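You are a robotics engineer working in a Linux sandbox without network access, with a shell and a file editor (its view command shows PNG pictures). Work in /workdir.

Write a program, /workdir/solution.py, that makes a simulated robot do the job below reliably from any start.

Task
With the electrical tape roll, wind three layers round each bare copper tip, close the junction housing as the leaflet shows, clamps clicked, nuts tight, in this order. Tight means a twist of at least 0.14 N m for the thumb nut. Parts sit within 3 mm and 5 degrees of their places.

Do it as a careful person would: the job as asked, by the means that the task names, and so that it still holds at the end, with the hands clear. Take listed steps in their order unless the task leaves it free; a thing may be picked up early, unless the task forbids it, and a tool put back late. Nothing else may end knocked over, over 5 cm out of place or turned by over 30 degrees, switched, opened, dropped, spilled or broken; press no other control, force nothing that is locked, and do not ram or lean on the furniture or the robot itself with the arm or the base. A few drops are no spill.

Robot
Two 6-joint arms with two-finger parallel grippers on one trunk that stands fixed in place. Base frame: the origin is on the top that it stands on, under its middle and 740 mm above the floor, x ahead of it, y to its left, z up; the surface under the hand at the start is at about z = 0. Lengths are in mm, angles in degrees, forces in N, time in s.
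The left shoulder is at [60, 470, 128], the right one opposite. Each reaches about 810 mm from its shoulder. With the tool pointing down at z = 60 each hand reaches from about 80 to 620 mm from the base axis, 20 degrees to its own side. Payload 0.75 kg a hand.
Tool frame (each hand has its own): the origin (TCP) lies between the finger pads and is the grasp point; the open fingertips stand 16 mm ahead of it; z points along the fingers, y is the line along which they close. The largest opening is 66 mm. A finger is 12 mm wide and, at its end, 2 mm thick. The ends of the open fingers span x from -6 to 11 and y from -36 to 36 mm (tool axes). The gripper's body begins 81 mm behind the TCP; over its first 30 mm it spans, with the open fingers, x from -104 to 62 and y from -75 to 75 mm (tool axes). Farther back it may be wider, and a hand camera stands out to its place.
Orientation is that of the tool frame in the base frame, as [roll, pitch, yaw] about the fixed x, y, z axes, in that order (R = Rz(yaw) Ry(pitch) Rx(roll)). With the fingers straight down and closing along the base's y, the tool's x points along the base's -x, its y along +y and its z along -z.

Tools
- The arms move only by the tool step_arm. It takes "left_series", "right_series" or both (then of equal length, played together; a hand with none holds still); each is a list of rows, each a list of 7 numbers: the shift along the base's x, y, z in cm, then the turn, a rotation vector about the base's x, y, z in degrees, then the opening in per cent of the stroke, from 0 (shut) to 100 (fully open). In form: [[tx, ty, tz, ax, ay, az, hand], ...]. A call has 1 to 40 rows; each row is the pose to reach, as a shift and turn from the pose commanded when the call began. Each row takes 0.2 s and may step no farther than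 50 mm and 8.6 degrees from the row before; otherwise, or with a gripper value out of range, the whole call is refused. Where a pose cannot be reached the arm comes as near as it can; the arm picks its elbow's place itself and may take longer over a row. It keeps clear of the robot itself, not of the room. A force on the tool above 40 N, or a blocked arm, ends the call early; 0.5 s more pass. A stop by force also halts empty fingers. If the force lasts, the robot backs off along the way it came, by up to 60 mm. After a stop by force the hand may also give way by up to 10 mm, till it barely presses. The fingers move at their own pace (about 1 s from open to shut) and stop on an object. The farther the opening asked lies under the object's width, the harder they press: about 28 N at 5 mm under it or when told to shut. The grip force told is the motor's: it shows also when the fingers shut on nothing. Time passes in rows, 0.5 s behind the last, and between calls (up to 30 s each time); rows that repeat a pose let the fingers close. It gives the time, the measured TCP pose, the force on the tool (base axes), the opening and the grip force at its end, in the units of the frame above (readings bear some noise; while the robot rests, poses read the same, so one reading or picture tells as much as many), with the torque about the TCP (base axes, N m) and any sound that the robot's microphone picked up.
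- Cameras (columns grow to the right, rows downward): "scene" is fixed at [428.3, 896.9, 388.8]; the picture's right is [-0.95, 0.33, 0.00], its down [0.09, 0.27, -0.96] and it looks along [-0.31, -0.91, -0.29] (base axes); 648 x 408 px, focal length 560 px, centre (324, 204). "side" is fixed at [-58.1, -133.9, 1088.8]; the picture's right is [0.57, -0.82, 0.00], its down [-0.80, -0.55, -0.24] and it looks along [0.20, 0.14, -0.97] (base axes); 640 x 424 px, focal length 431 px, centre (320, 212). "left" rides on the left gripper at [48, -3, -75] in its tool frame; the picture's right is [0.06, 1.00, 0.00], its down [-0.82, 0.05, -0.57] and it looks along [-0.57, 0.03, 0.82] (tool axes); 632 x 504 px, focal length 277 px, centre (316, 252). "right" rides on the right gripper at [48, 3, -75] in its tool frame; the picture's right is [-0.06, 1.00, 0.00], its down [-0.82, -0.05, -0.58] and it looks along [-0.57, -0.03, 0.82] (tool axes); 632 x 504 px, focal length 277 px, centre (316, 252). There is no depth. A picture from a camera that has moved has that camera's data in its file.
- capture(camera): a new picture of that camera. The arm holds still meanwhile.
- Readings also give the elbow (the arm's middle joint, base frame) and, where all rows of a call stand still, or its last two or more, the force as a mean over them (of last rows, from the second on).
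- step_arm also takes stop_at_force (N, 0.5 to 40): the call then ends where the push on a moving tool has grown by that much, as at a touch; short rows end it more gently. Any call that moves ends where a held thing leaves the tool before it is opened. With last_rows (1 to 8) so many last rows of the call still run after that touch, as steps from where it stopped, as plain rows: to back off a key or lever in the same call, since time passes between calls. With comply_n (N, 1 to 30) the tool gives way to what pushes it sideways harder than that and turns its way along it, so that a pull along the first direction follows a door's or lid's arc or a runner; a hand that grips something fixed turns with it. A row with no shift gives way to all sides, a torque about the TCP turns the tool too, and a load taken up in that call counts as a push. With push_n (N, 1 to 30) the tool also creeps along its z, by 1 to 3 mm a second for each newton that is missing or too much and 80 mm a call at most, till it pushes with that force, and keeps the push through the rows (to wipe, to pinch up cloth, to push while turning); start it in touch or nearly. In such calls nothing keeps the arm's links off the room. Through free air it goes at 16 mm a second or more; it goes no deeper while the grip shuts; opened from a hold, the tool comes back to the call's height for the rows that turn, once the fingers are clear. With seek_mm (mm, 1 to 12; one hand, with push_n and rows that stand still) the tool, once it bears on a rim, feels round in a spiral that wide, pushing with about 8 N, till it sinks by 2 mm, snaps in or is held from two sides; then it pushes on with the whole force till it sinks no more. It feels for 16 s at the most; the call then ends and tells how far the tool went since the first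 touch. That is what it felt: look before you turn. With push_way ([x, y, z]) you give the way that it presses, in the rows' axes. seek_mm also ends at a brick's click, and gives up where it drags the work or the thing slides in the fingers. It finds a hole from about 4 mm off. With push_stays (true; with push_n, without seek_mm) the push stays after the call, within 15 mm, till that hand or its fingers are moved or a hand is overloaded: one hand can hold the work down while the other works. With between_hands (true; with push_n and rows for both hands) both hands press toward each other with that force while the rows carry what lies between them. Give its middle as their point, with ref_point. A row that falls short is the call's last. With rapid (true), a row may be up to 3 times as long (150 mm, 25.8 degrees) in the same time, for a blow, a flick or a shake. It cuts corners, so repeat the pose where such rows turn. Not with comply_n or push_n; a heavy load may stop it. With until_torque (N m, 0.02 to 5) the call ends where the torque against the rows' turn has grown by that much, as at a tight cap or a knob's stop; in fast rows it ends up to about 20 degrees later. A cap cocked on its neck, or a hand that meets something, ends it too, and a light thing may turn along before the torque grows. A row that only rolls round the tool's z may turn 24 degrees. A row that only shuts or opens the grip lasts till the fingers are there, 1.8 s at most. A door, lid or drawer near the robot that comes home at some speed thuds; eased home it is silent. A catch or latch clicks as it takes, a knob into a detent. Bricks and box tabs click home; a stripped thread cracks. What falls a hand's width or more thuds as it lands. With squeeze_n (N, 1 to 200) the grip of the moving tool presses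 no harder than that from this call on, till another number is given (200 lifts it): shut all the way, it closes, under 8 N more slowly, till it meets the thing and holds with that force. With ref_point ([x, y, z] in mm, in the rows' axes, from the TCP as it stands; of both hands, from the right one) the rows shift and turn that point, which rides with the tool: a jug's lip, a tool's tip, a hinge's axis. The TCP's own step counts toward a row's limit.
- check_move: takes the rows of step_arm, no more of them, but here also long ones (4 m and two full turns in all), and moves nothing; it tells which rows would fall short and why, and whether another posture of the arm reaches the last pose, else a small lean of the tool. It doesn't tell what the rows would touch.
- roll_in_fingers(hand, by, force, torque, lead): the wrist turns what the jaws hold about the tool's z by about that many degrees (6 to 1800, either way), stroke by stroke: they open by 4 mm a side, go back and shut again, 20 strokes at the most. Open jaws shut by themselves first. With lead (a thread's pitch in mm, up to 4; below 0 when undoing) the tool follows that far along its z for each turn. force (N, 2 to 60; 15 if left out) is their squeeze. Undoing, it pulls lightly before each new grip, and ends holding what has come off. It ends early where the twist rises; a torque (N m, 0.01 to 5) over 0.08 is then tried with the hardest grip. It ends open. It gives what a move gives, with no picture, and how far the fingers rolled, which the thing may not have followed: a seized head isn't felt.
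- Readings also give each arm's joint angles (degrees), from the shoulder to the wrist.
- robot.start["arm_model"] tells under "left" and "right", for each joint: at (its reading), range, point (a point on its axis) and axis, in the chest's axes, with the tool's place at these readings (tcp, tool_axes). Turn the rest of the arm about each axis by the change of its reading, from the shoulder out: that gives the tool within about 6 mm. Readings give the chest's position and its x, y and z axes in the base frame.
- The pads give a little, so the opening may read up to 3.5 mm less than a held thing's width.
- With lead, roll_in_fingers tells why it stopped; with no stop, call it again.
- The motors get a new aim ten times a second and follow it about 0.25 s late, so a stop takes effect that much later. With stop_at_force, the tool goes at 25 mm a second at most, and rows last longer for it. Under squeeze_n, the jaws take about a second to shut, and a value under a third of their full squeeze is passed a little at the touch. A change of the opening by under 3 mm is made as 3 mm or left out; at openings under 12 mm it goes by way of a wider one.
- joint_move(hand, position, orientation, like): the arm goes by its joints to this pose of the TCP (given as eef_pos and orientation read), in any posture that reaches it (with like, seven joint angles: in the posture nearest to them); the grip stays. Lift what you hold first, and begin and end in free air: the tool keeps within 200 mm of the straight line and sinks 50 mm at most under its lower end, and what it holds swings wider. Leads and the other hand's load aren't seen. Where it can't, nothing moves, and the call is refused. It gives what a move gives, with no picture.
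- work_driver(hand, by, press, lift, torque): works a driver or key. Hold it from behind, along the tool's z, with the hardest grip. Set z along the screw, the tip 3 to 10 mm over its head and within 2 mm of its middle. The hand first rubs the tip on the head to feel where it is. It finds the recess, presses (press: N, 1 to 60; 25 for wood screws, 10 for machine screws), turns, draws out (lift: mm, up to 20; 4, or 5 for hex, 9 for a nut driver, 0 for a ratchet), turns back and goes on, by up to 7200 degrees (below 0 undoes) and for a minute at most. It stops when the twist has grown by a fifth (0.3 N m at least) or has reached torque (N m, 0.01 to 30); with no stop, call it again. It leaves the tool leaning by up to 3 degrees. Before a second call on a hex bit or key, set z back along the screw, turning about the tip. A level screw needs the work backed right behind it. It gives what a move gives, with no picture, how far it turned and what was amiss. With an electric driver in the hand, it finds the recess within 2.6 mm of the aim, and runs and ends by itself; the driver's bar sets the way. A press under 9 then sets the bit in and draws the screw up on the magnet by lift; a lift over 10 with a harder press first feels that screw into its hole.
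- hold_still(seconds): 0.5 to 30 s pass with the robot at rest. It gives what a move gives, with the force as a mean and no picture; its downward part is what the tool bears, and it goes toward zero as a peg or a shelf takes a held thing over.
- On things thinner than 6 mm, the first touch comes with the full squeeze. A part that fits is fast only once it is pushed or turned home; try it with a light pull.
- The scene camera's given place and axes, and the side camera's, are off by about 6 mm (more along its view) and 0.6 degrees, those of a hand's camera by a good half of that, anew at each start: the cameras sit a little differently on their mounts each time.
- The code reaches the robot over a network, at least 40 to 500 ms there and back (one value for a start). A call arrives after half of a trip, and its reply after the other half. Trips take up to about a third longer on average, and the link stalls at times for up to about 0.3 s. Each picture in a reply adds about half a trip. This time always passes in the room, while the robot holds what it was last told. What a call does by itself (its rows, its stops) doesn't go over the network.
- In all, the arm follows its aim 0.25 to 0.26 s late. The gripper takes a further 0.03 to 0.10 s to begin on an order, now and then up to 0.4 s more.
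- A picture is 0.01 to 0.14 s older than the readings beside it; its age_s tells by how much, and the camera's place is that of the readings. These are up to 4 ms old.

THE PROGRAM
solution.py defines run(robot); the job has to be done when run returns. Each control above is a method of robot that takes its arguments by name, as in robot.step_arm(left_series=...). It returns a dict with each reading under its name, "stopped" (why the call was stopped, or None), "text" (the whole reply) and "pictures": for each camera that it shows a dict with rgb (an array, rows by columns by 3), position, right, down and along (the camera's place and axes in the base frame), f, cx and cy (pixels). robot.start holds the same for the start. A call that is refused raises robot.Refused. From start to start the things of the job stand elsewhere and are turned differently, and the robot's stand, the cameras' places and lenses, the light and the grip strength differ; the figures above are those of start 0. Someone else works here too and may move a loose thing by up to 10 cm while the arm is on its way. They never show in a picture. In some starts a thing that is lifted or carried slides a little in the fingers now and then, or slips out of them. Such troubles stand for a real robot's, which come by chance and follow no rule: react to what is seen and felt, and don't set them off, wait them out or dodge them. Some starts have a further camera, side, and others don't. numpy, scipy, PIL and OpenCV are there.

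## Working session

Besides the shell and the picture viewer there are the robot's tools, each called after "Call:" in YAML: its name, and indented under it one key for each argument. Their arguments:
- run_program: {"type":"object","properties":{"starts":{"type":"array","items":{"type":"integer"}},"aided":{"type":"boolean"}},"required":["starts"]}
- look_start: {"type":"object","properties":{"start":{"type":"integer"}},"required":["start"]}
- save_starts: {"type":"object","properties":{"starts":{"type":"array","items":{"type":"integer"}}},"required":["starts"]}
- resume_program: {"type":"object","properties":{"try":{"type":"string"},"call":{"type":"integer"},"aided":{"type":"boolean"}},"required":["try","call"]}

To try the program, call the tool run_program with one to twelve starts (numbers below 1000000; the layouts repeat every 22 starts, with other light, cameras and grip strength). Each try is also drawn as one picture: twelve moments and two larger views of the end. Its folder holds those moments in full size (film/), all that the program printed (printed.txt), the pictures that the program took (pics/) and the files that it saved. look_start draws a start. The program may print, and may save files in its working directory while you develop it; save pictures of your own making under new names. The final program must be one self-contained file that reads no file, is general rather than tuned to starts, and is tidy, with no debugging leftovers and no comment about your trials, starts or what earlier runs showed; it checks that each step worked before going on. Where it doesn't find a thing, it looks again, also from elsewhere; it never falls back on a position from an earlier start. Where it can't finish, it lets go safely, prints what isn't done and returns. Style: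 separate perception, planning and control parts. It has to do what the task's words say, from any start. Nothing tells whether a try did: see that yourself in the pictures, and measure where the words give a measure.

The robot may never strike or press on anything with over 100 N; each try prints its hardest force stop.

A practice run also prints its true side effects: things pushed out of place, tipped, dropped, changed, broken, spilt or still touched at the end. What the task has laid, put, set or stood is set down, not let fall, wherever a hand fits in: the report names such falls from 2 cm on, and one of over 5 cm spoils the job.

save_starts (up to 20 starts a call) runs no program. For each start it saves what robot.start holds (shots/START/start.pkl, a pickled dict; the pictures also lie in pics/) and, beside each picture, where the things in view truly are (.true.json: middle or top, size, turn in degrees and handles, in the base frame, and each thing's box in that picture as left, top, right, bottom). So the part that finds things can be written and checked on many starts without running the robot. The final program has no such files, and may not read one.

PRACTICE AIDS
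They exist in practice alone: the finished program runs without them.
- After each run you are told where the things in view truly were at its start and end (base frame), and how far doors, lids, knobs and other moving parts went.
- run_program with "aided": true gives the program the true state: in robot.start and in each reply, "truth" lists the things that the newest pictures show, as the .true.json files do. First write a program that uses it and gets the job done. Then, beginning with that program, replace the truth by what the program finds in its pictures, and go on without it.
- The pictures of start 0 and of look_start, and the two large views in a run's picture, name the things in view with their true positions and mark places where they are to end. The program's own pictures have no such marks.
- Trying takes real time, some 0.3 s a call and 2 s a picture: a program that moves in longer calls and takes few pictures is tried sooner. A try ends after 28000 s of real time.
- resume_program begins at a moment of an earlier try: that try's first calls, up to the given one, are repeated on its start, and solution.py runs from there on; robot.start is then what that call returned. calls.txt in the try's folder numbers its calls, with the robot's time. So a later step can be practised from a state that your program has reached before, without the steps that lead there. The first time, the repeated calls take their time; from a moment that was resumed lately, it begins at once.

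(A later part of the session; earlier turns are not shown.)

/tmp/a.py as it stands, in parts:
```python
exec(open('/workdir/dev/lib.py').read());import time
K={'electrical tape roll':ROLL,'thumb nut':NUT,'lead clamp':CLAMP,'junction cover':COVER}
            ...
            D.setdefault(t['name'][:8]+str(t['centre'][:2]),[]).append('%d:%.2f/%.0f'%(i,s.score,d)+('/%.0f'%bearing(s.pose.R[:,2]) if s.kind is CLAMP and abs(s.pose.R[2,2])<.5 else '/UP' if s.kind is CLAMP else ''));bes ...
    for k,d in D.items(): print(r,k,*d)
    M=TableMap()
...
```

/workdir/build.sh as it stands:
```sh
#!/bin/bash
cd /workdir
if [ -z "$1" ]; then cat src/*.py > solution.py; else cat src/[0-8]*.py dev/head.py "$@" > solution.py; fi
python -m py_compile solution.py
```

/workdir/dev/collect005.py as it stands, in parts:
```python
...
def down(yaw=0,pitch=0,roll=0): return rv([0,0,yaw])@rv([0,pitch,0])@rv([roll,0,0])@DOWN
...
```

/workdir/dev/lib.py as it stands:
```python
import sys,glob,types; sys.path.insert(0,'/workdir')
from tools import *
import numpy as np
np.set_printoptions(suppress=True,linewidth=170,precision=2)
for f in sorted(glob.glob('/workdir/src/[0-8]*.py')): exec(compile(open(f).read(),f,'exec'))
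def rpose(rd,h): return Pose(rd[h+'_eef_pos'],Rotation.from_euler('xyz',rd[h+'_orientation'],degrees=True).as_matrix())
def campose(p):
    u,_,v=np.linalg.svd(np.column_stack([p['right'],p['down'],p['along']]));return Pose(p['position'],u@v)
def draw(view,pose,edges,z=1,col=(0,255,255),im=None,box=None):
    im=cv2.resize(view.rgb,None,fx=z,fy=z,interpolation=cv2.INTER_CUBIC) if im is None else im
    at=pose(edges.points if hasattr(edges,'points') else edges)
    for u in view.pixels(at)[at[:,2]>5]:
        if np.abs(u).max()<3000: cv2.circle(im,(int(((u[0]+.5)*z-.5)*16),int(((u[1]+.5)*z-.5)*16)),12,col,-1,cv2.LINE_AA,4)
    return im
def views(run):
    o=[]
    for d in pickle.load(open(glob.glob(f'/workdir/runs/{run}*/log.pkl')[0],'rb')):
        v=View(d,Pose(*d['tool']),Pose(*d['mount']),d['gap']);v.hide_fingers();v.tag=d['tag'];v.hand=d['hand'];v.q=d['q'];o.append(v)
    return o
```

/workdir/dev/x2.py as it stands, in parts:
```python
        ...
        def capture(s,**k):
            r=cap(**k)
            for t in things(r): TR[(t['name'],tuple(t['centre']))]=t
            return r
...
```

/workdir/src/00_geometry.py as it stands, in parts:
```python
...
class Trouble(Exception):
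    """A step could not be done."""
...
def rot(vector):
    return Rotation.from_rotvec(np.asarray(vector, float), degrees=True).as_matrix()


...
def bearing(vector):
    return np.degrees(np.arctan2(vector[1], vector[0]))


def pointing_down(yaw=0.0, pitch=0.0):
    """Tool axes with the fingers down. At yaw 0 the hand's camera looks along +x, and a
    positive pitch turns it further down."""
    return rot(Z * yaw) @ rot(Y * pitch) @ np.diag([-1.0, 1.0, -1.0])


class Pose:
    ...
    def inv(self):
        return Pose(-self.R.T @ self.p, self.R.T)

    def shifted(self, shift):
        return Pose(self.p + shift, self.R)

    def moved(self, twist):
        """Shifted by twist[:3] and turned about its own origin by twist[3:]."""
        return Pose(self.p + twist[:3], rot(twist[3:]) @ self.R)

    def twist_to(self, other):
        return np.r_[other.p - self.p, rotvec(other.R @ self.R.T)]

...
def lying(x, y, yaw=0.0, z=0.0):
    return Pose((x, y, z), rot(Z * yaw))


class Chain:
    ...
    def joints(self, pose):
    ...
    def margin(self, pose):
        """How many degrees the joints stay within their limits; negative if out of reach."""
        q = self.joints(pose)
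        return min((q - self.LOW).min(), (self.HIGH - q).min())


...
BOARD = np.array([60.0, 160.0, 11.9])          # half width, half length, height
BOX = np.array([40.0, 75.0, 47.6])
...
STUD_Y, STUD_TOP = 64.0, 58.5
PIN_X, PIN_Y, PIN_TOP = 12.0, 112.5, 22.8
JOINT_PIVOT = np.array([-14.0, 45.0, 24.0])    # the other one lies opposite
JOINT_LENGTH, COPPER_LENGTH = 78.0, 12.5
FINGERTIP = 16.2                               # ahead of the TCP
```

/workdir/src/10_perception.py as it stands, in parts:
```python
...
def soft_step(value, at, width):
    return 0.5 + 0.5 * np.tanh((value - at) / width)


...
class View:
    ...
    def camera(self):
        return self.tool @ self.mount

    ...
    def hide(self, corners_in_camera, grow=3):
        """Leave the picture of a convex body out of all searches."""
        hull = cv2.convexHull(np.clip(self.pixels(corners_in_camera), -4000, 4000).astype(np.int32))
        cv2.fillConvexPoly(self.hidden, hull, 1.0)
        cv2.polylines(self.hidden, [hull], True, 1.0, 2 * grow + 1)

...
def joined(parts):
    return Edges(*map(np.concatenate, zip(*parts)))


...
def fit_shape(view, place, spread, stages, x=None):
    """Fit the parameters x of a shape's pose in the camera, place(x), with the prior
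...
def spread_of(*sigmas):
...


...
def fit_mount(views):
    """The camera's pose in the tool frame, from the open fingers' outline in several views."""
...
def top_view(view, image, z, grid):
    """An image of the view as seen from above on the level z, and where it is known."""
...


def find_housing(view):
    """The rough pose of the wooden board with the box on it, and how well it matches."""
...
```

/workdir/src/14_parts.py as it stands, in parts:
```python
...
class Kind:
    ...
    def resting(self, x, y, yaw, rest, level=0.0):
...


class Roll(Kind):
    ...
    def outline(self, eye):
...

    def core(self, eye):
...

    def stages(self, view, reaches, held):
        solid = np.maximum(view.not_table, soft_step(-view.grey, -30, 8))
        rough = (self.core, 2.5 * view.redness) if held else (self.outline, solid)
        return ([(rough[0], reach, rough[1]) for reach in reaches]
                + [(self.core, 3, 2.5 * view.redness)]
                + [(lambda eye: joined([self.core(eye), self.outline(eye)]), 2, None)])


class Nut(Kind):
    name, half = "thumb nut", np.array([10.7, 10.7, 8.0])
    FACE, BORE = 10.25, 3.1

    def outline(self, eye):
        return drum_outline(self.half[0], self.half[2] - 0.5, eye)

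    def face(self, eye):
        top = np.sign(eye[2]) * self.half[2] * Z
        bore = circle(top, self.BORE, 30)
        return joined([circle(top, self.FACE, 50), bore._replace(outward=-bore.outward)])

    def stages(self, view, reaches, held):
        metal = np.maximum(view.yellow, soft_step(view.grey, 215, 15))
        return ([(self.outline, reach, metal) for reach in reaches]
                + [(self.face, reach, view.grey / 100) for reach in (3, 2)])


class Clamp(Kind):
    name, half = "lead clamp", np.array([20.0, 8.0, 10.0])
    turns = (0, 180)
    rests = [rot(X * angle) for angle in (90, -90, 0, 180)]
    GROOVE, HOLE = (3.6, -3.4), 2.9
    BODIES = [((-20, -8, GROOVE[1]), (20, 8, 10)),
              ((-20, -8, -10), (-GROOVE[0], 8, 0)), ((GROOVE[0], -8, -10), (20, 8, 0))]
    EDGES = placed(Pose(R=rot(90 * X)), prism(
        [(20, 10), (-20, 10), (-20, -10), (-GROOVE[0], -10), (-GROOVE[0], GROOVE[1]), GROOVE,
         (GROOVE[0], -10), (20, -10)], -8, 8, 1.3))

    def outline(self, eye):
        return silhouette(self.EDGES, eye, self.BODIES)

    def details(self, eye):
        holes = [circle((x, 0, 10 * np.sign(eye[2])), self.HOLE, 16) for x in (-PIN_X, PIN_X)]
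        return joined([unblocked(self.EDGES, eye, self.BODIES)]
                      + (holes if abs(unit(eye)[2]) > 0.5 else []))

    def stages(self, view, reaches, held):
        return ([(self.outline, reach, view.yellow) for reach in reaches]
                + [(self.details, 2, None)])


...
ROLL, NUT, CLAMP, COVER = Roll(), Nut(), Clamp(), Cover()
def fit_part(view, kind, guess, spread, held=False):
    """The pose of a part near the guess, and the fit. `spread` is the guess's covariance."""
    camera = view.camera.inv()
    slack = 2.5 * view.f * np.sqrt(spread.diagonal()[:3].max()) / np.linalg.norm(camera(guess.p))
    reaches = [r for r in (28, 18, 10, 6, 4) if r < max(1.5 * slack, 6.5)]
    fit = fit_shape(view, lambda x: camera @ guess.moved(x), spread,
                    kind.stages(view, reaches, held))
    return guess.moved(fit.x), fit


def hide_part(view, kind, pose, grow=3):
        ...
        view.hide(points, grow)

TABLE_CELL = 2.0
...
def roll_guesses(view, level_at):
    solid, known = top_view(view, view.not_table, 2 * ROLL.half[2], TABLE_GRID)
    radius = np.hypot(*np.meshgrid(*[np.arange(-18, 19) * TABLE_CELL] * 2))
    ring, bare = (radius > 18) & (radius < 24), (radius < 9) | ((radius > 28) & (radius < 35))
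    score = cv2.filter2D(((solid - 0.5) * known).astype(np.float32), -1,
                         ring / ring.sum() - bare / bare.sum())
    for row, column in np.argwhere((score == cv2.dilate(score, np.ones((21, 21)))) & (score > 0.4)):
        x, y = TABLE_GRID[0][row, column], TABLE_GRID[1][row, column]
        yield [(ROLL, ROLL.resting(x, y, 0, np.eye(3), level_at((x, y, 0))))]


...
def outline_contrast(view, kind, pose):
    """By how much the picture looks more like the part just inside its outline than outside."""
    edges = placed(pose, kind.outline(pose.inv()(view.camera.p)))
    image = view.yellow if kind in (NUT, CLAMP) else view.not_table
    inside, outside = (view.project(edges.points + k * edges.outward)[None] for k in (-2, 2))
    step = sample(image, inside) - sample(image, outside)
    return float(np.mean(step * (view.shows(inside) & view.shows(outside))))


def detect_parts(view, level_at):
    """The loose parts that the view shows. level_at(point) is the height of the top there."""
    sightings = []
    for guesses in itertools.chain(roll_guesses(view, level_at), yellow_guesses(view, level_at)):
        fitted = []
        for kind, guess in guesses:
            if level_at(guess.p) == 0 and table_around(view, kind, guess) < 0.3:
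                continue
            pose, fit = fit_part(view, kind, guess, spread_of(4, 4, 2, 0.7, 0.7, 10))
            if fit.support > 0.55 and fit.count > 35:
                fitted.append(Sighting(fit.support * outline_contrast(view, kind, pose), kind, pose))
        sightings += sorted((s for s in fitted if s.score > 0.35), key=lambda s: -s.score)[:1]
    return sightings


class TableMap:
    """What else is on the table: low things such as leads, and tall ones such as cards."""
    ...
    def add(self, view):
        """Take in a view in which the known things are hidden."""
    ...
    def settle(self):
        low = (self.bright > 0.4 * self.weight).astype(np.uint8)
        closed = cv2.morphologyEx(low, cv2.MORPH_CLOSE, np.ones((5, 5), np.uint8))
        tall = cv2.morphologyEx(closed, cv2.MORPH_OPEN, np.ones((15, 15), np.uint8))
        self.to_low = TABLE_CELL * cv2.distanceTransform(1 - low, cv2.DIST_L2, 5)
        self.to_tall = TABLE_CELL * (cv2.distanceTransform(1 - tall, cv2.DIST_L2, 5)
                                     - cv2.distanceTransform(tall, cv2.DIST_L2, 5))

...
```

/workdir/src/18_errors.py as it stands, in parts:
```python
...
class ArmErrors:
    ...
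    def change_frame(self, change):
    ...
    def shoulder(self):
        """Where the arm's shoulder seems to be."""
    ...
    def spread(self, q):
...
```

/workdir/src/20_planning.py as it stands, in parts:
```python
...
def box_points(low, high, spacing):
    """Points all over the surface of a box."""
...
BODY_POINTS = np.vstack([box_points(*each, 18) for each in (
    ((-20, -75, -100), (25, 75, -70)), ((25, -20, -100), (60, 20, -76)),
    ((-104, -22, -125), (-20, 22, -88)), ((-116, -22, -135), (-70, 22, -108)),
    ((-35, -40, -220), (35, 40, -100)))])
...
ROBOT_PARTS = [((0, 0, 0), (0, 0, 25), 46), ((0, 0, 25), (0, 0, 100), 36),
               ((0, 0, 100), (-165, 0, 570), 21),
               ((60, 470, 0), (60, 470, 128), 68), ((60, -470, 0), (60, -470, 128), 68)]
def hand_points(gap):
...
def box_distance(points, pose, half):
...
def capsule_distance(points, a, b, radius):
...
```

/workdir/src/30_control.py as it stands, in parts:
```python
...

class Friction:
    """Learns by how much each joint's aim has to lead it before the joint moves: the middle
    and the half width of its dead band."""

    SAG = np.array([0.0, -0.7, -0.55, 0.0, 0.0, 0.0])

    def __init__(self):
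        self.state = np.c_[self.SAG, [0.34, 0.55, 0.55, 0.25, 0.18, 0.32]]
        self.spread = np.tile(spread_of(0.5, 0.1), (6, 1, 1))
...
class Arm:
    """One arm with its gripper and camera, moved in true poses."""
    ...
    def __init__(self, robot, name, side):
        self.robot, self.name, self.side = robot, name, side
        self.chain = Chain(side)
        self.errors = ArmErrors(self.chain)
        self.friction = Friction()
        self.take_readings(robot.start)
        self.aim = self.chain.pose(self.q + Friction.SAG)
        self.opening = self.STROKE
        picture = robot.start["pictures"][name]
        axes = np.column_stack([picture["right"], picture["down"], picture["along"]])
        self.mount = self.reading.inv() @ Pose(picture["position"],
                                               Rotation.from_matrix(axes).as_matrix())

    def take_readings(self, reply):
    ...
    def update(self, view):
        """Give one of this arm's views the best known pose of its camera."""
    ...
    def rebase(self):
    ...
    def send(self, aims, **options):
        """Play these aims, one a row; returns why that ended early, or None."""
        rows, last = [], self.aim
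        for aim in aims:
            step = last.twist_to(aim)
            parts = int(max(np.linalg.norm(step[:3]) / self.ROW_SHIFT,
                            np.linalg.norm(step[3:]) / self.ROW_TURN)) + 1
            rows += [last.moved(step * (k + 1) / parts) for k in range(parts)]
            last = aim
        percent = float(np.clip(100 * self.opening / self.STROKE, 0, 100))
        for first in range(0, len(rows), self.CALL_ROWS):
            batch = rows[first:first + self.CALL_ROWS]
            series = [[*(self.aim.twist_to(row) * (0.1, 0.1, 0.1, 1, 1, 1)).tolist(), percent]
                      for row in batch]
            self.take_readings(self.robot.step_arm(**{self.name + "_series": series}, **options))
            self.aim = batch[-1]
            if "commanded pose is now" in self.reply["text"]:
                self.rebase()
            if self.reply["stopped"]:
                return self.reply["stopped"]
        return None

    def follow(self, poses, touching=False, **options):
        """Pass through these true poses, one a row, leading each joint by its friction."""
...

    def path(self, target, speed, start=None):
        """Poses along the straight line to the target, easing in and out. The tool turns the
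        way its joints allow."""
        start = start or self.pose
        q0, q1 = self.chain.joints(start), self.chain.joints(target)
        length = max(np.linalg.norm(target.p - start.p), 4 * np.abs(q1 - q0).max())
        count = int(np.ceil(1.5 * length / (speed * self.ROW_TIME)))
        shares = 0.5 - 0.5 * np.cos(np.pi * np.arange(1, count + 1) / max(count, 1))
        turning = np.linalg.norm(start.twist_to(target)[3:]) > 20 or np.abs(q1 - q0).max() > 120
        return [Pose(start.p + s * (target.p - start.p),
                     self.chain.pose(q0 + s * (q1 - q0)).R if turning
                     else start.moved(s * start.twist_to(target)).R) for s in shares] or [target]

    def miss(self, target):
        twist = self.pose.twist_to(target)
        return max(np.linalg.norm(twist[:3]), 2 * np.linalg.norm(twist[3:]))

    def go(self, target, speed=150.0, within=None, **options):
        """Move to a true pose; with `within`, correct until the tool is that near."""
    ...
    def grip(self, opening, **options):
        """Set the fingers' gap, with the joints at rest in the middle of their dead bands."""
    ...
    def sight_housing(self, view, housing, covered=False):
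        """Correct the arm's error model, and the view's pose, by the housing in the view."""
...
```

View /workdir/pics/m1.png

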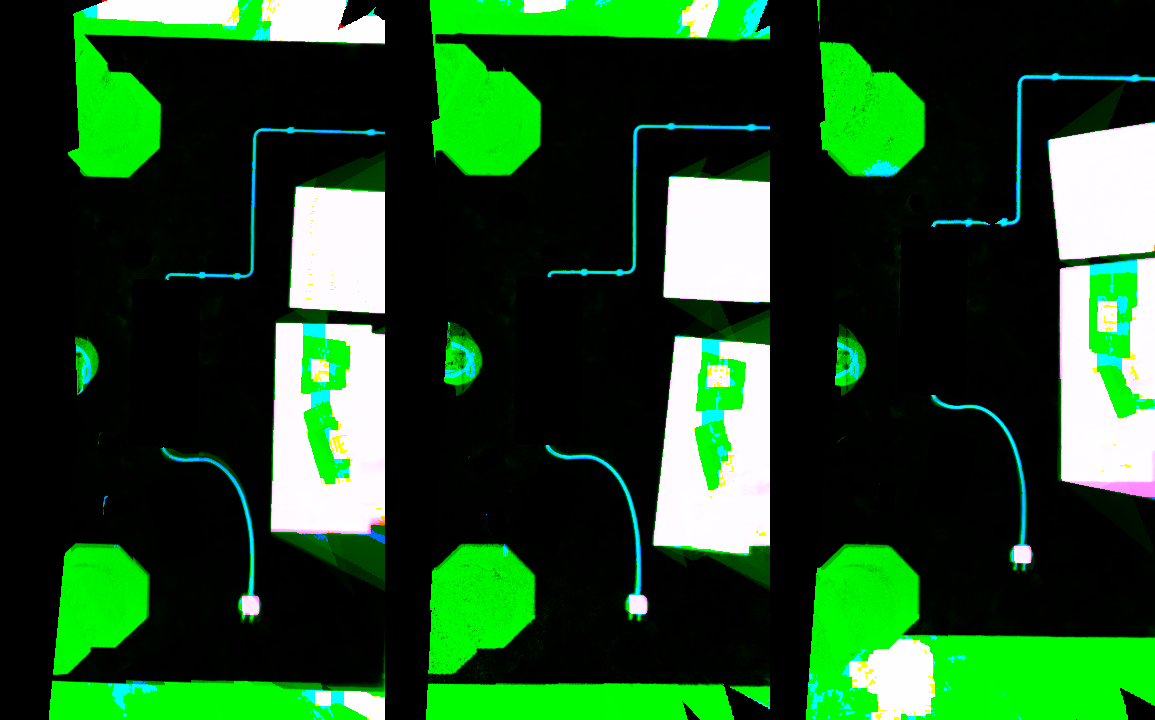

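```bash
cd /workdir; cat > dev/ed.py <<'E'
def sub(f,a,b):
    f='/workdir/src/'+f if '/' not in f else f
    s=open(f).read(); assert s.count(a)>=1,(f,a); open(f,'w').write(s.replace(a,b,1))
def between(f,a,b,new):
    "replace from the start of a up to (not including) b"
    f='/workdir/src/'+f if '/' not in f else f
    s=open(f).read(); i=s.index(a); j=s.index(b,i+len(a)) if b else len(s); open(f,'w').write(s[:i]+new+s[j:])
E
python - <<'E'
exec(open('dev/ed.py').read())
P='14_parts.py'
between(P,'''    def stages(self, view, reaches, held):
        solid''','class Nut','''    def looks(self, view):
        return np.maximum(view.not_table, soft_step(-view.grey, -32, 8))

    def stages(self, view, reaches, held, scale):
        if held:
            stages = [(self.core, reach, 2.5 * view.redness) for reach in reaches]
        else:
            stages = [(self.outline, reach, self.looks(view)) for reach in reaches]
        if scale < 1.8:
            return stages + [(self.outline, 2, None)]
        return stages + [(self.core, 3, 2.5 * view.redness),
                         (lambda eye: joined([self.core(eye), self.outline(eye)]), 2, None)]


''')
between(P,'''    def stages(self, view, reaches, held):
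        metal''','class Clamp','''    def looks(self, view):
        return np.maximum(view.yellow, soft_step(view.grey, 215, 15))

    def stages(self, view, reaches, held, scale):
        return ([(self.outline, reach, self.looks(view)) for reach in reaches]
                + [(self.face, reach, view.grey / 100) for reach in (3, 2)])


''')
sub(P,'''    def stages(self, view, reaches, held):
        return ([(self.outline, reach, view.yellow)''','''    def looks(self, view):
        return view.yellow

    def stages(self, view, reaches, held, scale):
        return ([(self.outline, reach, view.yellow)''')
sub(P,'''    def stages(self, view, reaches, held):
        return ([(self.label''','''    def looks(self, view):
        return view.not_table

    def stages(self, view, reaches, held, scale):
        return ([(self.label''')
between(P,"    slack = 2.5","    return guess.moved",'''    scale = view.f / np.linalg.norm(camera(guess.p))
    slack = 3.5 * scale * np.sqrt(spread.diagonal()[:3].max())
    reaches = [r for r in (28, 18, 10, 6, 4) if r < max(slack, 6.5)]
    fit = fit_shape(view, lambda x: camera @ guess.moved(x), spread,
                    kind.stages(view, reaches, held, scale))
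''')
sub(P,"    image = view.yellow if kind in (NUT, CLAMP) else view.not_table\n","    image = kind.looks(view)\n")
sub(P,"top_view(view, view.not_table, 2 * ROLL","top_view(view, ROLL.looks(view), 2 * ROLL")
sub(P,"(score > 0.4)","(score > 0.3)")
sub(P,"fit.count > 35","fit.count > 30")
sub(P,"if s.score > 0.35","if s.score > 0.3")
between(P,"        low = (self.bright","        self.to_low = TABLE_CELL",'''        _, labels, stats, _ = cv2.connectedComponentsWithStats(
            (self.covered > 0.45 * self.weight).astype(np.uint8))
        low = ((labels > 0) & (stats[labels, cv2.CC_STAT_AREA] > 40)).astype(np.uint8)
        tall = (self.bright > 0.45 * self.weight).astype(np.uint8)
        for operation, cells in ((cv2.MORPH_CLOSE, 5), (cv2.MORPH_OPEN, 25), (cv2.MORPH_CLOSE, 61)):
            tall = cv2.morphologyEx(tall, operation, np.ones((cells, cells), np.uint8))
''')
E
sed -i 's/for k,d in D.items(): print/for k,d in D.items():\n        if "elec" in k: print/' /tmp/a.py; python /tmp/a.py
cat >> src/20_planning.py <<'E'


class Part:
    def __init__(self, kind, pose):
        self.kind, self.pose = kind, pose

    def distance(self, points):
        if self.kind in (ROLL, NUT):
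            local = self.pose.inv()(points)
            points = self.pose(np.c_[np.hypot(local[:, 0], local[:, 1]), 0 * local[:, 1], local[:, 2]])
        return box_distance(points, self.pose, self.kind.half)


class Scene:
    """What is known to stand on the table."""

    def __init__(self, housing):
        self.housing = housing
        self.parts = []
        self.table = TableMap()
        self.upright = {1, -1}
        self.covered = False

    def end(self, side):
        """The housing's frame, turned so that this end (1 or -1) is the one at +y."""
        return self.housing @ lying(0, 0, 90 - 90 * side)

    def solids(self):
        """The housing as boxes: pose and half size."""
        solids = [(self.housing, BOARD), (self.housing, BOX)]
        for side in (1, -1):
            solids.append((self.end(side) @ Pose(Y * STUD_Y), np.array([3, 3, STUD_TOP])))
            if side in self.upright:
                solids.append((self.end(side) @ Pose(JOINT_PIVOT), np.array([4, 4, JOINT_LENGTH])))
        return solids

    def level_at(self, point):
        local = np.abs(self.housing.inv()(point)[:2])
        if self.covered and (local < BOX[:2]).all():
            return BOX[2] + COVER.PLATE
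        return BOARD[2] if (local < BOARD[:2]).all() else 0.0

    def clearance(self, points, ignore=(), housing=True):
        distances = [capsule_distance(points, *each) for each in ROBOT_PARTS]
        distances += [part.distance(points) for part in self.parts if part not in ignore]
        distances += [box_distance(points, *each) for each in self.solids() if housing]
        return min(*distances, self.table.distance(points))


def grasp_at(point, pad, turn):
    """The tool in a part's frame, with the tool's point `pad` on the part's `point`."""
    return Pose(np.asarray(point, float) - turn @ pad, turn)


Grasp = namedtuple("Grasp", "tool width cost")
GRASPS = {
    ROLL: [Grasp(grasp_at(Z * 1.2, (4, 0, 10.7), pointing_down(yaw, pitch)), 49, -pitch / 8)
           for pitch in (0, -15) for yaw in range(0, 360, 15)],
    NUT: [Grasp(grasp_at(Z * 1.5, (4, 0, 10.7), pointing_down(yaw)), 22, 0)
          for yaw in range(0, 360, 15)],
    COVER: [Grasp(grasp_at(Z * 3.0, (4, 0, 10.7), pointing_down(yaw, pitch)), 30, -pitch / 8)
            for pitch in (0, -15) for yaw in (90, -90)],
    CLAMP: [Grasp(grasp_at((0, 0, 0), (5.5, 0, 12.5), pointing_down(yaw, pitch)), 40, 0)
            for pitch in (0, 40, 90, 130, 180, -90) for yaw in (90, -90)]
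    + [Grasp(grasp_at((x, 0, 0), (5.5, 0, 12.5), rot(X * turn) @ pointing_down(yaw)),
             16 if turn % 180 == 0 else 20, 6)
       for turn in (0, 90, 180, -90) for yaw in (0, 180) for x in (-11, 11)],
}
PLAY = 14.0         # how much wider than a part the fingers open
HOVER = 42.0        # height above a grasp from which the hand looks and comes down
ROOM = 20.0         # a clearance that is as good as any
Plan = namedtuple("Plan", "rating arm grasp goal")


def rate(scene, arm, tool, gap, ignore=(), housing=True):
    """How much room the hand has at a pose and straight above it, at most ROOM."""
    if tool.R[2, 2] > -0.6:
        return -np.inf
    above = tool.shifted(Z * HOVER)
    room = min(ROOM, arm.chain.margin(tool), arm.chain.margin(above))
    if room < 0:
        return room - 100
    points = hand_points(gap)
    return min(room, 2 * tool(BODY_POINTS)[:, 2].min() - 2 * scene.level_at(tool.p) - 8,
               scene.clearance(np.vstack([tool(points), above(points)]), ignore, housing))


def plan_carry(scene, arms, part, goals, at=None):
    """The best arm and grasp to bring a part from its place to one of the goals."""
    best = Plan(-np.inf, None, None, None)
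    for arm, grasp in itertools.product(arms, GRASPS[part.kind]):
        gap = min(grasp.width + PLAY, arm.STROKE)
        first = rate(scene, arm, (at or part.pose) @ grasp.tool, gap, [part])
        for goal in goals:
            if first - grasp.cost <= best.rating:
                break
            second = rate(scene, arm, goal @ grasp.tool, gap, [part], scene.level_at(goal.p) == 0)
            if min(first, second) - grasp.cost > best.rating:
                best = Plan(min(first, second) - grasp.cost, arm, grasp, goal)
    return best


def plan_stopover(scene, arms, part, goals):
    """A carry to a free spot from which the part can go to one of the goals."""
    near = (goals[0].p + scene.housing.p) / 2 + X * 130
    spots = sorted(itertools.product(range(100, 400, 20), range(-340, 360, 20)),
                   key=lambda spot: np.hypot(*(spot - near[:2])))
    body = box_points(-part.kind.half, part.kind.half, 15)
    best, tried = Plan(-np.inf, None, None, None), 0
    for x, y in spots:
        if scene.clearance(Pose((x, y, 8))(body), [part]) < 30:
            continue
        for rest, yaw in itertools.product(part.kind.rests[:3], range(0, 180, 30)):
            stop = part.kind.resting(x, y, yaw + scene.housing.yaw, rest)
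            onward = plan_carry(scene, arms, part, goals, at=stop).rating
            if onward > max(best.rating, 0):
                plan = plan_carry(scene, arms, part, [stop @ lying(0, 0, turn)
                                                      for turn in part.kind.turns])
                best = max(best, plan._replace(rating=min(plan.rating, onward)),
                           key=lambda each: each.rating)
            if best.rating >= ROOM - 3 - tried / 4:
                return best
        tried += 1
        if tried > 40:
            break
    return best


def straight_path(chain, start, goal, shares):
    """Poses at these shares of the straight way. The tool turns the way its joints allow."""
    q0, q1, twist = chain.joints(start), chain.joints(goal), start.twist_to(goal)
    if np.linalg.norm(twist[3:]) < 20 and np.abs(q1 - q0)[3:].max() < 150:
        return [start.moved(share * twist) for share in shares]
    return [Pose(start.p + share * twist[:3], chain.pose(q0 + share * (q1 - q0)).R)
            for share in shares]


def plan_route(scene, arm, start, goal, points, ignore):
    """Waypoints from start to goal along which the points, in the tool's frame, stay clear."""
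    def room_at(pose):
        return min(scene.clearance(pose(points), ignore), 5 * arm.chain.margin(pose))

    def room_along(route):
        poses = [pose for a, b in zip([start] + route, route) for pose in straight_path(
            arm.chain, a, b, np.linspace(0, 1, 2 + int(np.abs(a.twist_to(b) * (1, 1, 1, 3, 3, 3)).max() / 15)))]
        jumps = np.abs(np.diff([arm.chain.joints(pose) for pose in poses], axis=0)).max()
        return min(map(room_at, poses)) if jumps < 45 else -np.inf

    def routes():
        yield [goal]
        for height in (max(start.p[2], goal.p[2]), 110, 150, 190):
            rise, fall = (Pose((*end.p[:2], max(height, end.p[2])), end.R) for end in (start, goal))
            yield [rise, fall, goal]
            for y in (goal.p[1] / 2 + 110 * arm.side, 260 * arm.side):
                via = np.array([240, y, max(height, 110)])
                yield [rise, Pose(via, goal.R), fall, goal]
                yield [rise, Pose(via, start.R), Pose(via, goal.R), fall, goal]

    wanted = min(ROOM, room_at(start) - 2, room_at(goal) - 2)
    best = (-np.inf, None)
    for route in routes():
        best = max(best, (room_along(route), route), key=lambda each: each[0])
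        if best[0] >= wanted:
            break
    if best[0] < min(wanted, 3):
        raise Trouble(f"no clear way for the {arm.name} hand to {goal.p.round()}")
    return best[1]
E
python - <<'E'
exec(open('dev/ed.py').read())
C='30_control.py'
between(C,'''    def path(self''','''    def miss''','''    def path(self, target, speed):
        """One pose a row along the straight way to the target, easing in and out."""
        start = self.pose
        length = max(np.linalg.norm(target.p - start.p),
                     3 * np.abs(self.chain.joints(target) - self.chain.joints(start)).max())
        count = max(1, int(np.ceil(1.5 * length / (speed * self.ROW_TIME))))
        return straight_path(self.chain, start, target,
                             0.5 - 0.5 * np.cos(np.pi * np.arange(1, count + 1) / count))

''')
sub(C,'''        self.opening = self.STROKE
''','''        self.opening = self.STROKE
        self.held = None
''')
sub(C,'''            if "commanded pose is now" in self.reply["text"]:
                self.rebase()
''','''            if "commanded pose is now" in self.reply["text"]:
                self.rebase()
            if self.held and self.gap < self.held.gap - 5:
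                raise Dropped(f"the {self.held.part.kind.name} slipped out of the fingers")
''')
sub(C,'''class Friction:''','''class Dropped(Trouble):
    """A held part has left the fingers."""


Held = namedtuple("Held", "part in_tool gap")


class Friction:''')
E
cat > src/40_workbench.py <<'E'


class Workbench:
    """Both arms and the scene: looking, travelling, picking up and setting down."""

    WANTED = {ROLL: 1, CLAMP: 2, COVER: 1, NUT: 2}

    def __init__(self, robot):
        self.arms = [Arm(robot, "left", 1), Arm(robot, "right", -1)]
        self.scene = None
        self.fixed = []

    # ---- Moving about

    @staticmethod
    def survey_pose(arm, y):
        return Pose((200, arm.side * y, 250), pointing_down(-90 * arm.side))

    def park_pose(self, arm):
        return self.survey_pose(arm, 400)

    def travel(self, arm, goal, within=None):
        """Bring one hand to a pose by a clear way, with the other hand parked."""
        for other in self.arms:
            if other is not arm and other.miss(self.park_pose(other)) > 30:
                self.route(other, self.park_pose(other))
        self.route(arm, goal, within)

    def route(self, arm, goal, within=None):
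        route = [goal]
        if self.scene:
            points, ignore = hand_points(arm.gap), []
            if arm.held:
                part, half = arm.held.part, arm.held.part.kind.half
                points = np.vstack([points, arm.held.in_tool(box_points(-half, half, 12))])
                ignore = [part]
            route = plan_route(self.scene, arm, arm.pose, goal, points, ignore)
        for pose in route:
            if pose is goal or arm.miss(pose) > 8:
                if arm.go(pose, 130 if arm.held else 220, within if pose is goal else None):
                    raise Trouble(f"the {arm.name} hand was stopped: {arm.reply['stopped']}")

    def park(self):
        for arm in sorted(self.arms, key=lambda each: each.pose.p[2]):
            self.route(arm, self.park_pose(arm))

    # ---- Looking

    def sweep(self, arm, offset=0.0):
        views = []
        for y in (590, 470, 350, 230, 110, 0):
            self.travel(arm, self.survey_pose(arm, y).shifted(np.array([1, arm.side, 0]) * offset))
            views.append(arm.look())
        return views

    def get_bearings(self):
        """Calibrate cameras and arms, and find the housing and the loose parts."""
        for arm in sorted(self.arms, key=lambda each: -each.side * each.pose.p[1]):
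            self.route(arm, self.park_pose(arm))
        views = {arm: self.sweep(arm) for arm in self.arms}
        for arm in self.arms:
            arm.mount, fit = fit_mount(views[arm])
            if fit.support < 0.6:
                raise Trouble(f"the {arm.name} camera does not show its fingers")
        found = [(*find_housing(arm.update(view)), arm, view)
                 for arm in self.arms for view in views[arm][2:]]
        found.sort(key=lambda each: -each[0])
        if found[0][0] < 0.35:
            raise Trouble("the housing is not in sight")
        self.scene = Scene(found[0][1])
        for score, _, arm, view in found:
            if score > 0.3:
                arm.sight_housing(arm.update(view), self.scene.housing)
        for arm in self.arms[::-1]:
            self.calibrate(arm)
        left, right = (arm.errors.shoulder() for arm in self.arms)
        middle = np.mean([arm.chain.shoulder for arm in self.arms], axis=0)
        change = lying(*middle[:2]) @ lying(*(left + right)[:2] / 2, bearing(left - right) - 90).inv()
        self.scene.housing = change @ self.scene.housing
        for arm in self.arms:
            arm.errors.change_frame(change)
        self.take_stock([arm.update(view) for arm in self.arms for view in views[arm]])

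    def calibrate(self, arm):
        """Look at the housing from several sides and heights."""
        seen = 0
        for x, y, z, yaw, pitch in ((50, 50, 170, 20, 10), (10, 40, 150, -20, -14),
                                    (20, 110, 150, -60, 20), (-10, 110, 145, -110, 0),
                                    (0, 190, 130, -90, -25)):
            goal = Pose(self.scene.housing.p + (x, y * arm.side, z),
                        pointing_down(yaw * arm.side, pitch))
            self.travel(arm, goal)
            seen += arm.sight_housing(arm.look(), self.scene.housing)
        if seen < 3:
            raise Trouble(f"the {arm.name} camera does not make out the housing")

    def take_stock(self, views):
        """Set the scene's loose parts, and its map of the rest, by these views."""
        scene = self.scene
        sightings = sorted((each for view in views for each in detect_parts(view, scene.level_at)),
                           key=lambda each: -each.score)
        scene.parts = list(self.fixed)
        for _, kind, pose in sightings:
            if (sum(part.kind is kind for part in scene.parts) < self.WANTED[kind]
                    and all(np.linalg.norm((part.pose.p - pose.p)[:2]) > 20 for part in scene.parts)):
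                scene.parts.append(Part(kind, pose))
        scene.table = TableMap()
        for view in views:
            for part in scene.parts:
                hide_part(view, part.kind, part.pose, 8)
            for pose, half in scene.solids():
                view.hide(view.camera.inv()(pose(box_points(half * (-1, -1, 0), half, 1000))), 6)
            scene.table.add(view)
        scene.table.settle()

    def loose(self, kind):
        """The parts of this kind that are not fitted yet; looks again if some are missing."""
        for offset in (35, -35, None):
            parts = [part for part in self.scene.parts if part.kind is kind]
            if len(parts) == self.WANTED[kind] or offset is None:
                break
            self.look_again(offset)
        parts = [part for part in parts if part not in self.fixed]
        if not parts:
            raise Trouble(f"no loose {kind.name} is in sight")
        return parts

    def look_again(self, offset=0.0):
        for arm in self.arms:
            arm.grip(arm.STROKE)
        self.take_stock([view for arm in self.arms for view in self.sweep(arm, offset)])

    def track(self, arm, part):
        """Measure a part from close by; whether it is about where it was thought to be."""
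        view = arm.look()
        pose, fit = fit_part(view, part.kind, part.pose, spread_of(5, 5, 3, 1.2, 1.2, 5))
        if fit.support > 0.6 and fit.count > 40 and outline_contrast(view, part.kind, pose) > 0.25:
            part.pose = pose
            return True
        return False

    def look_at_held(self, arm, housing=False):
        """Measure how the held part sits in the fingers and, if asked, where the housing is."""
        view, held = arm.look(), arm.held
        for slack in (1, 3):
            pose, fit = fit_part(view, held.part.kind, view.tool @ held.in_tool,
                                 slack ** 2 * spread_of(1.5, 1.5, 1.5, 2, 2, 2), held=True)
            if fit.support > 0.55 and fit.count > 30:
                arm.held = held._replace(in_tool=view.tool.inv() @ pose)
                break
        if housing:
            hide_part(view, held.part.kind, view.tool @ arm.held.in_tool)
            arm.sight_housing(view, self.scene.housing, self.scene.covered)
        return view

    # ---- Picking up and setting down

    def descend(self, arm, goal, start=8.0):
        """Come down on a pose at which the hand may touch something."""
        arm.go(goal.shifted(Z * start), 50, within=0.6)
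        return arm.go(goal, 20, touching=True)

    def pick(self, part, plan):
        """Take a part as planned. Returns False if it is no longer there."""
        arm, grasp, expected = plan.arm, plan.grasp, part.pose
        opening = min(grasp.width + PLAY, arm.STROKE)
        self.travel(arm, (part.pose @ grasp.tool).shifted(Z * HOVER), within=3)
        arm.grip(arm.STROKE)
        if not self.track(arm, part) or np.linalg.norm(part.pose.p - expected.p) > 20:
            return False
        arm.grip(opening)
        arm.go((part.pose @ grasp.tool).shifted(Z * 24), 50, within=1)
        if not self.track(arm, part):
            return False
        self.descend(arm, part.pose @ grasp.tool)
        arm.grip(0)
        if abs(arm.gap + 1.5 - grasp.width) > 4:
            self.let_go(arm, opening)
            return False
        in_tool = arm.pose.inv() @ part.pose
        arm.held = Held(part, Pose(grasp.tool.inv().p * Y + in_tool.p * (1, 0, 1), in_tool.R), arm.gap)
        arm.go(arm.pose.shifted(Z * 25), 50)
        self.look_at_held(arm)
        return True

    def let_go(self, arm, opening=None):
        """Open the fingers and lift the hand straight up."""
        opening, arm.held = opening or min(arm.gap + PLAY, arm.STROKE), None
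        arm.grip(opening)
        arm.go(arm.pose.shifted(Z * HOVER), 60)

    def set_down(self, arm, goal):
        part = arm.held.part
        self.travel(arm, (goal @ arm.held.in_tool.inv()).shifted(Z * 25), within=3)
        self.look_at_held(arm, housing=True)
        self.descend(arm, (goal @ arm.held.in_tool.inv()).shifted(-Z * 2.0), start=9)
        part.pose = arm.pose @ arm.held.in_tool
        self.let_go(arm)

    def fetch(self, kind, goals):
        """Take a loose part of this kind so that it can go to one of the goals, if need be by
        way of a free spot. Returns the plan."""
        for _ in range(7):
            part, plan = max(((part, plan_carry(self.scene, self.arms, part, goals))
                              for part in self.loose(kind)), key=lambda each: each[1].rating)
            direct = plan.rating > 8
            if not direct:
                part, plan = max([(part, plan)] + [
                    (each, plan_stopover(self.scene, self.arms, each, goals))
                    for each in self.loose(kind)], key=lambda each: each[1].rating)
                direct = plan.goal in goals
            if plan.rating < 0:
                raise Trouble(f"no room to take the {kind.name}")
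            if not self.pick(part, plan):
                self.look_again()
            elif direct:
                return plan
            else:
                self.set_down(plan.arm, plan.goal)
        raise Trouble(f"could not get hold of the {kind.name}")

    def align(self, arm, goal, within=0.4):
        """Bring the held part to a pose in free air, by sight. Returns the last view."""
        for _ in range(5):
            view = self.look_at_held(arm, housing=True)
            if arm.miss(goal @ arm.held.in_tool.inv()) < within:
                break
            arm.go(goal @ arm.held.in_tool.inv(), 40, within=0.6 * within)
        return view
E
cat > dev/head.py <<'E'


# ---- development harness
import pickle, time, traceback
np.set_printoptions(suppress=True, linewidth=170, precision=1)
LOG=[];TRACE=[];B=[None];CALLS=[]
def note(*a): TRACE.append(' '.join(str(x) for x in a))
_look=Arm.look
def look(self,tag=''):
    import sys
    v=_look(self); LOG.append((self.name,tag or sys._getframe(1).f_code.co_name,v,self.q.copy(),self.held,self.friction.state.copy(),self.chain.joints(self.aim)-self.q)); note('#%d'%(len(LOG)-1),self.name[0],LOG[-1][1],self.pose.p,'t',self.reply['clock']); return v
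Arm.look=look
_take=Arm.take_readings
def take(self,reply):
    _take(self,reply)
    known=('clock','left_','right_','left joints','right joints','chest','stops so far')
    extra=[l for l in reply['text'].split('\n') if l.strip() and not l.startswith(known)] if 'pictures' not in reply or not reply['pictures'] else []
    CALLS.append((self.name,reply['clock'],self.q.copy(),self.force,self.moment,self.gap))
    if extra: note('  >>',reply['clock'],self.name[0],' | '.join(extra)[:330])
Arm.take_readings=take
_fp=fit_part
def fit_part(view,kind,guess,spread,held=False):
    import sys
    p,f=_fp(view,kind,guess,spread,held)
    if sys._getframe(1).f_code.co_name!='detect_parts':
        note('   fit',kind.name,'held' if held else '',f.x,'%.2f'%f.support,f.count);view.parts=getattr(view,'parts',[])+[(kind.name,(view.camera.inv()@p).p,(view.camera.inv()@p).R)]
    return p,f
_fh=fit_tool_to_housing
def fit_tool_to_housing(view,housing,spread,covered=False):
    f=_fh(view,housing,spread,covered);note('   housing',np.array2string(f.x,precision=2),'%.2f'%f.support,f.count)
    c=(view.tool.moved(f.x)@view.mount).inv()@housing;view.housing=(c.p,c.R,f.support,f.count,f.information);return f
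for _n in('plan_carry','plan_stopover'):
    def _w(*a,_f=globals()[_n],_n=_n,**k):
        import sys
        t=time.time();p=_f(*a,**k)
        if sys._getframe(1).f_code.co_name not in('plan_stopover','_w') and 'at' not in k: note(_n,a[2].kind.name,a[2].pose.p,'->',round(float(p.rating),1),p.arm and p.arm.name,p.goal and p.goal.p,p.grasp and (p.grasp.width,(a[2].pose@p.grasp.tool).R[:,2]),'%.1fs'%(time.time()-t))
        return p
    globals()[_n]=_w
def dump():
    H=B[0].scene.housing if B[0] and B[0].scene else Pose()
    pickle.dump([dict(hand=n,tag=t,rgb=v.rgb,f=v.f,cx=v.centre[0]+.5,cy=v.centre[1]+.5,tool=(v.tool.p,v.tool.R),mount=(v.mount.p,v.mount.R),gap=v.gap,q=q,lead=ld,parts=getattr(v,'parts',[]),housing=getattr(v,'housing',None),H=(H.p,H.R)) for n,t,v,q,h,fr,ld in LOG],open('log.pkl','wb'))
    open('trace.txt','w').write('\n'.join(TRACE));pickle.dump(CALLS,open('calls.pkl','wb'))
def things(r):
    t=r['truth']; return t if isinstance(t,list) else t['things']
def thing(r,name): return [t for t in things(r) if name in t['name']]
def say(a,tag): note(tag,a.pose.p,'F',a.force,'M',np.array2string(a.moment,precision=2),'gap',a.gap)
def run(robot):
    try: experiment(robot)
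    except Exception: print(traceback.format_exc()[-700:])
    finally: dump()
E
python - <<'E'
exec(open('dev/ed.py').read())
sub('/workdir/dev/lib.py',"v.q=d['q'];","v.q=d['q'];v.d=d;")
E
cat > dev/x3.py <<'E'
def bend(b,side):
    sc=b.scene;E=sc.end(side)
    def tool(a,deep=0):
        p=JOINT_PIVOT+rot(X*a)@np.array([0,5.5-deep,46.])
        return E@grasp_at(p,np.array([4,0,FINGERTIP]),rot(-X*25)@pointing_down(0 if side>0 else 180))
    arm=b.arms[0] if side>0 else b.arms[1]
    b.travel(arm,tool(-14).shifted(Z*60));arm.grip(0);arm.sight_housing(arm.look(),sc.housing)
    arm.go(tool(-14),50,within=1);arm.sight_housing(arm.look(),sc.housing);arm.go(tool(-14),50,within=1)
    for a0,a1 in((-14,30),(30,60),(60,85),(85,92),(92,98)):
        arm.follow([tool(a) for a in np.linspace(a0,a1,10)[1:]],touching=True);say(arm,'bend %d miss %s'%(a1,arm.pose.twist_to(tool(a1))))
        note([t['now'] for t in thing(arm.robot.capture(camera='scene'),'twisted')])
    arm.go(arm.pose.shifted(Z*60),50);sc.upright.discard(side);arm.look('bent');note([t['now'] for t in thing(arm.robot.capture(camera='scene'),'twisted')])
def clamp(b,side):
    sc=b.scene;seat=sc.end(side)@Pose((0,PIN_Y,BOARD[2]+10))
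    plan=b.fetch(CLAMP,[seat@lying(0,0,t) for t in CLAMP.turns]);arm=plan.arm;g=plan.goal;part=arm.held.part
    b.travel(arm,(g@arm.held.in_tool.inv()).shifted(Z*30),within=2)
    b.align(arm,g.shifted(Z*14))
    for z in(10,7,4,1,-2,-6,-10,-15):
        arm.go(g.shifted(Z*z)@arm.held.in_tool.inv(),15,touching=True);say(arm,'clamp z %d: %s'%(z,g.twist_to(arm.pose@arm.held.in_tool)))
        if z in(4,-2,-15): b.look_at_held(arm)
    part.pose=g;b.fixed.append(part);b.let_go(arm);arm.look('after');note(thing(arm.robot.capture(camera=arm.name),'clamp'))
def cover(b):
    sc=b.scene;seat=sc.housing@Pose(Z*(BOX[2]+10))
    plan=b.fetch(COVER,[seat@lying(0,0,t) for t in COVER.turns]);arm=plan.arm;g=plan.goal;part=arm.held.part
    b.travel(arm,(g@arm.held.in_tool.inv()).shifted(Z*30),within=2)
    b.align(arm,g.shifted(Z*14))
    for z in(10,7,4,1,-2,-5):
        arm.go(g.shifted(Z*z)@arm.held.in_tool.inv(),15,touching=True);say(arm,'cover z %d: %s'%(z,g.twist_to(arm.pose@arm.held.in_tool)))
        if z in(7,-2): b.look_at_held(arm)
    part.pose=g;b.fixed.append(part);b.let_go(arm);sc.covered=True;arm.look('after');note(thing(arm.robot.capture(camera=arm.name),'cover'))
def nut(b,side):
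    sc=b.scene;seat=sc.end(side)@Pose((0,STUD_Y,BOX[2]+COVER.PLATE+8))
    plan=b.fetch(NUT,[seat@lying(0,0,t) for t in NUT.turns]);arm=plan.arm;g=plan.goal;part=arm.held.part
    b.travel(arm,(g@arm.held.in_tool.inv()).shifted(Z*30),within=2)
    b.align(arm,g.shifted(Z*11))
    for z in(7,5,3):
        arm.go(g.shifted(Z*z)@arm.held.in_tool.inv(),15,touching=True);say(arm,'nut z %d: %s'%(z,g.twist_to(arm.pose@arm.held.in_tool)))
    b.look_at_held(arm);arm.held=None
    for k in range(4):
        arm.take_readings(arm.robot.roll_in_fingers(hand=arm.name,by=720,lead=1.0,torque=0.2));say(arm,'rolled');arm.look('rolled');note(thing(arm.robot.capture(camera=arm.name),'nut'))
        if 'twist' in arm.reply['text']: break
    arm.rebase();part.pose=g;b.fixed.append(part);b.let_go(arm,40);arm.look('after')
def experiment(robot):
    b=B[0]=Workbench(robot);b.get_bearings();note('H',b.scene.housing.p,b.scene.housing.yaw,[(p.kind.name,p.pose.p) for p in b.scene.parts])
    for s in(1,-1): bend(b,s)
    for s in(1,-1): clamp(b,s)
    cover(b)
    for s in(1,-1): nut(b,s)
    b.park()
E
./build.sh dev/x3.py
```

```text
22 electric[120.0, -220.0] 6:0.71/4 10:0.47/2 11:0.83/2 13:0.35/10 16:0.58/1 17:0.90/1
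2.427948474884033
23 electric[109.0, -307.0] 6:0.66/4 10:0.55/3 11:0.64/3 15:0.65/1
2.3330061435699463
24 electric[296.0, -309.0] 9:0.38/2 15:0.56/2
2.186221122741699
```

Call:
run_program:
  starts: [22]
  aided: true

```text
start 22: the program ran to its end; ended at 565 s after 369 calls; force stops 3, the hardest at 43 N; side effects: none; picture: runs/008_start22/film.png
truly, at the start (base frame, mm): electrical tape roll middle [120.0, -220.0, 9.0], turned 107.0 degrees; junction housing middle [180.0, 0.0, 29.0], turned -90.0 degrees; junction cover middle [214.0, 310.0, 10.0], turned -105.0 degrees; lead clamp middle [79.0, 167.0, 8.0], turned 93.0 degrees; thumb nut middle [306.0, 19.0, 8.0], turned -46.0 degrees; lead clamp middle [93.0, 289.0, 8.0], turned 99.0 degrees; thumb nut middle [56.0, -273.0, 8.0], turned -149.0 degrees; blue twisted joint middle [194.0, -45.0, 62.0], turned to 0.0 degrees (shut 0.0, open 90.0); jointed plug lead middle [311.0, 281.0, 5.0]; leaflet middle [497.0, 123.0, 133.0], turned -90.0 degrees; red twisted joint middle [166.0, 45.0, 62.0], turned to 0.0 degrees (shut 0.0, open 90.0); taping card middle [525.0, -235.0, 133.0], turned -88.0 degrees; dead lead plug middle [361.0, 490.0, 8.0], turned -175.0 degrees
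truly, at the end (base frame, mm): electrical tape roll middle [120.0, -220.0, 9.0], turned 107.0 degrees; junction housing middle [180.0, 0.0, 29.0], turned -90.0 degrees; junction cover middle [179.0, -1.0, 58.0], turned -90.0 degrees; lead clamp middle [180.0, -112.0, 23.0], turned 91.0 degrees; thumb nut middle [306.0, 19.0, 8.0], turned -46.0 degrees; lead clamp middle [180.0, 112.0, 23.0], turned -89.0 degrees; thumb nut middle [56.0, -273.0, 8.0], turned -149.0 degrees; blue twisted joint middle [194.0, -7.0, 24.0], turned to 90.0 degrees (shut 0.0, open 90.0); red twisted joint middle [166.0, 7.0, 24.0], turned to 90.0 degrees (shut 0.0, open 90.0); jointed plug lead middle [311.0, 281.0, 5.0]; leaflet middle [497.0, 123.0, 133.0], turned -90.0 degrees; taping card middle [525.0, -235.0, 133.0], turned -88.0 degrees
truly, parts that move: blue twisted joint turns from 0 (shut) to 90 (open) degrees: 0 at the start, 0 to 90 on the way, 90 at the end; red twisted joint turns from 0 (shut) to 90 (open) degrees: 0 at the start, 0 to 90 on the way, 90 at the end
Traceback (most recent call last):
  File "solution.py", line 1440, in run
    try: experiment(robot)
         ~~~~~~~~~~^^^^^^^
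  File "solution.py", line 1490, in experiment
    for s in(1,-1): nut(b,s)
                    ~~~^^^^^
  File "solution.py", line 1475, in nut
    plan=b.fetch(NUT,[seat@lying(0,0,t) for t in NUT.turns]);arm=plan.arm;g=plan.goal;part=arm.held.part
  File "solution.py", line 1376, in fetch
    raise Trouble(f"no room to take the {kind.name}")
<run_path>.Trouble: no room to take the thumb nut
```

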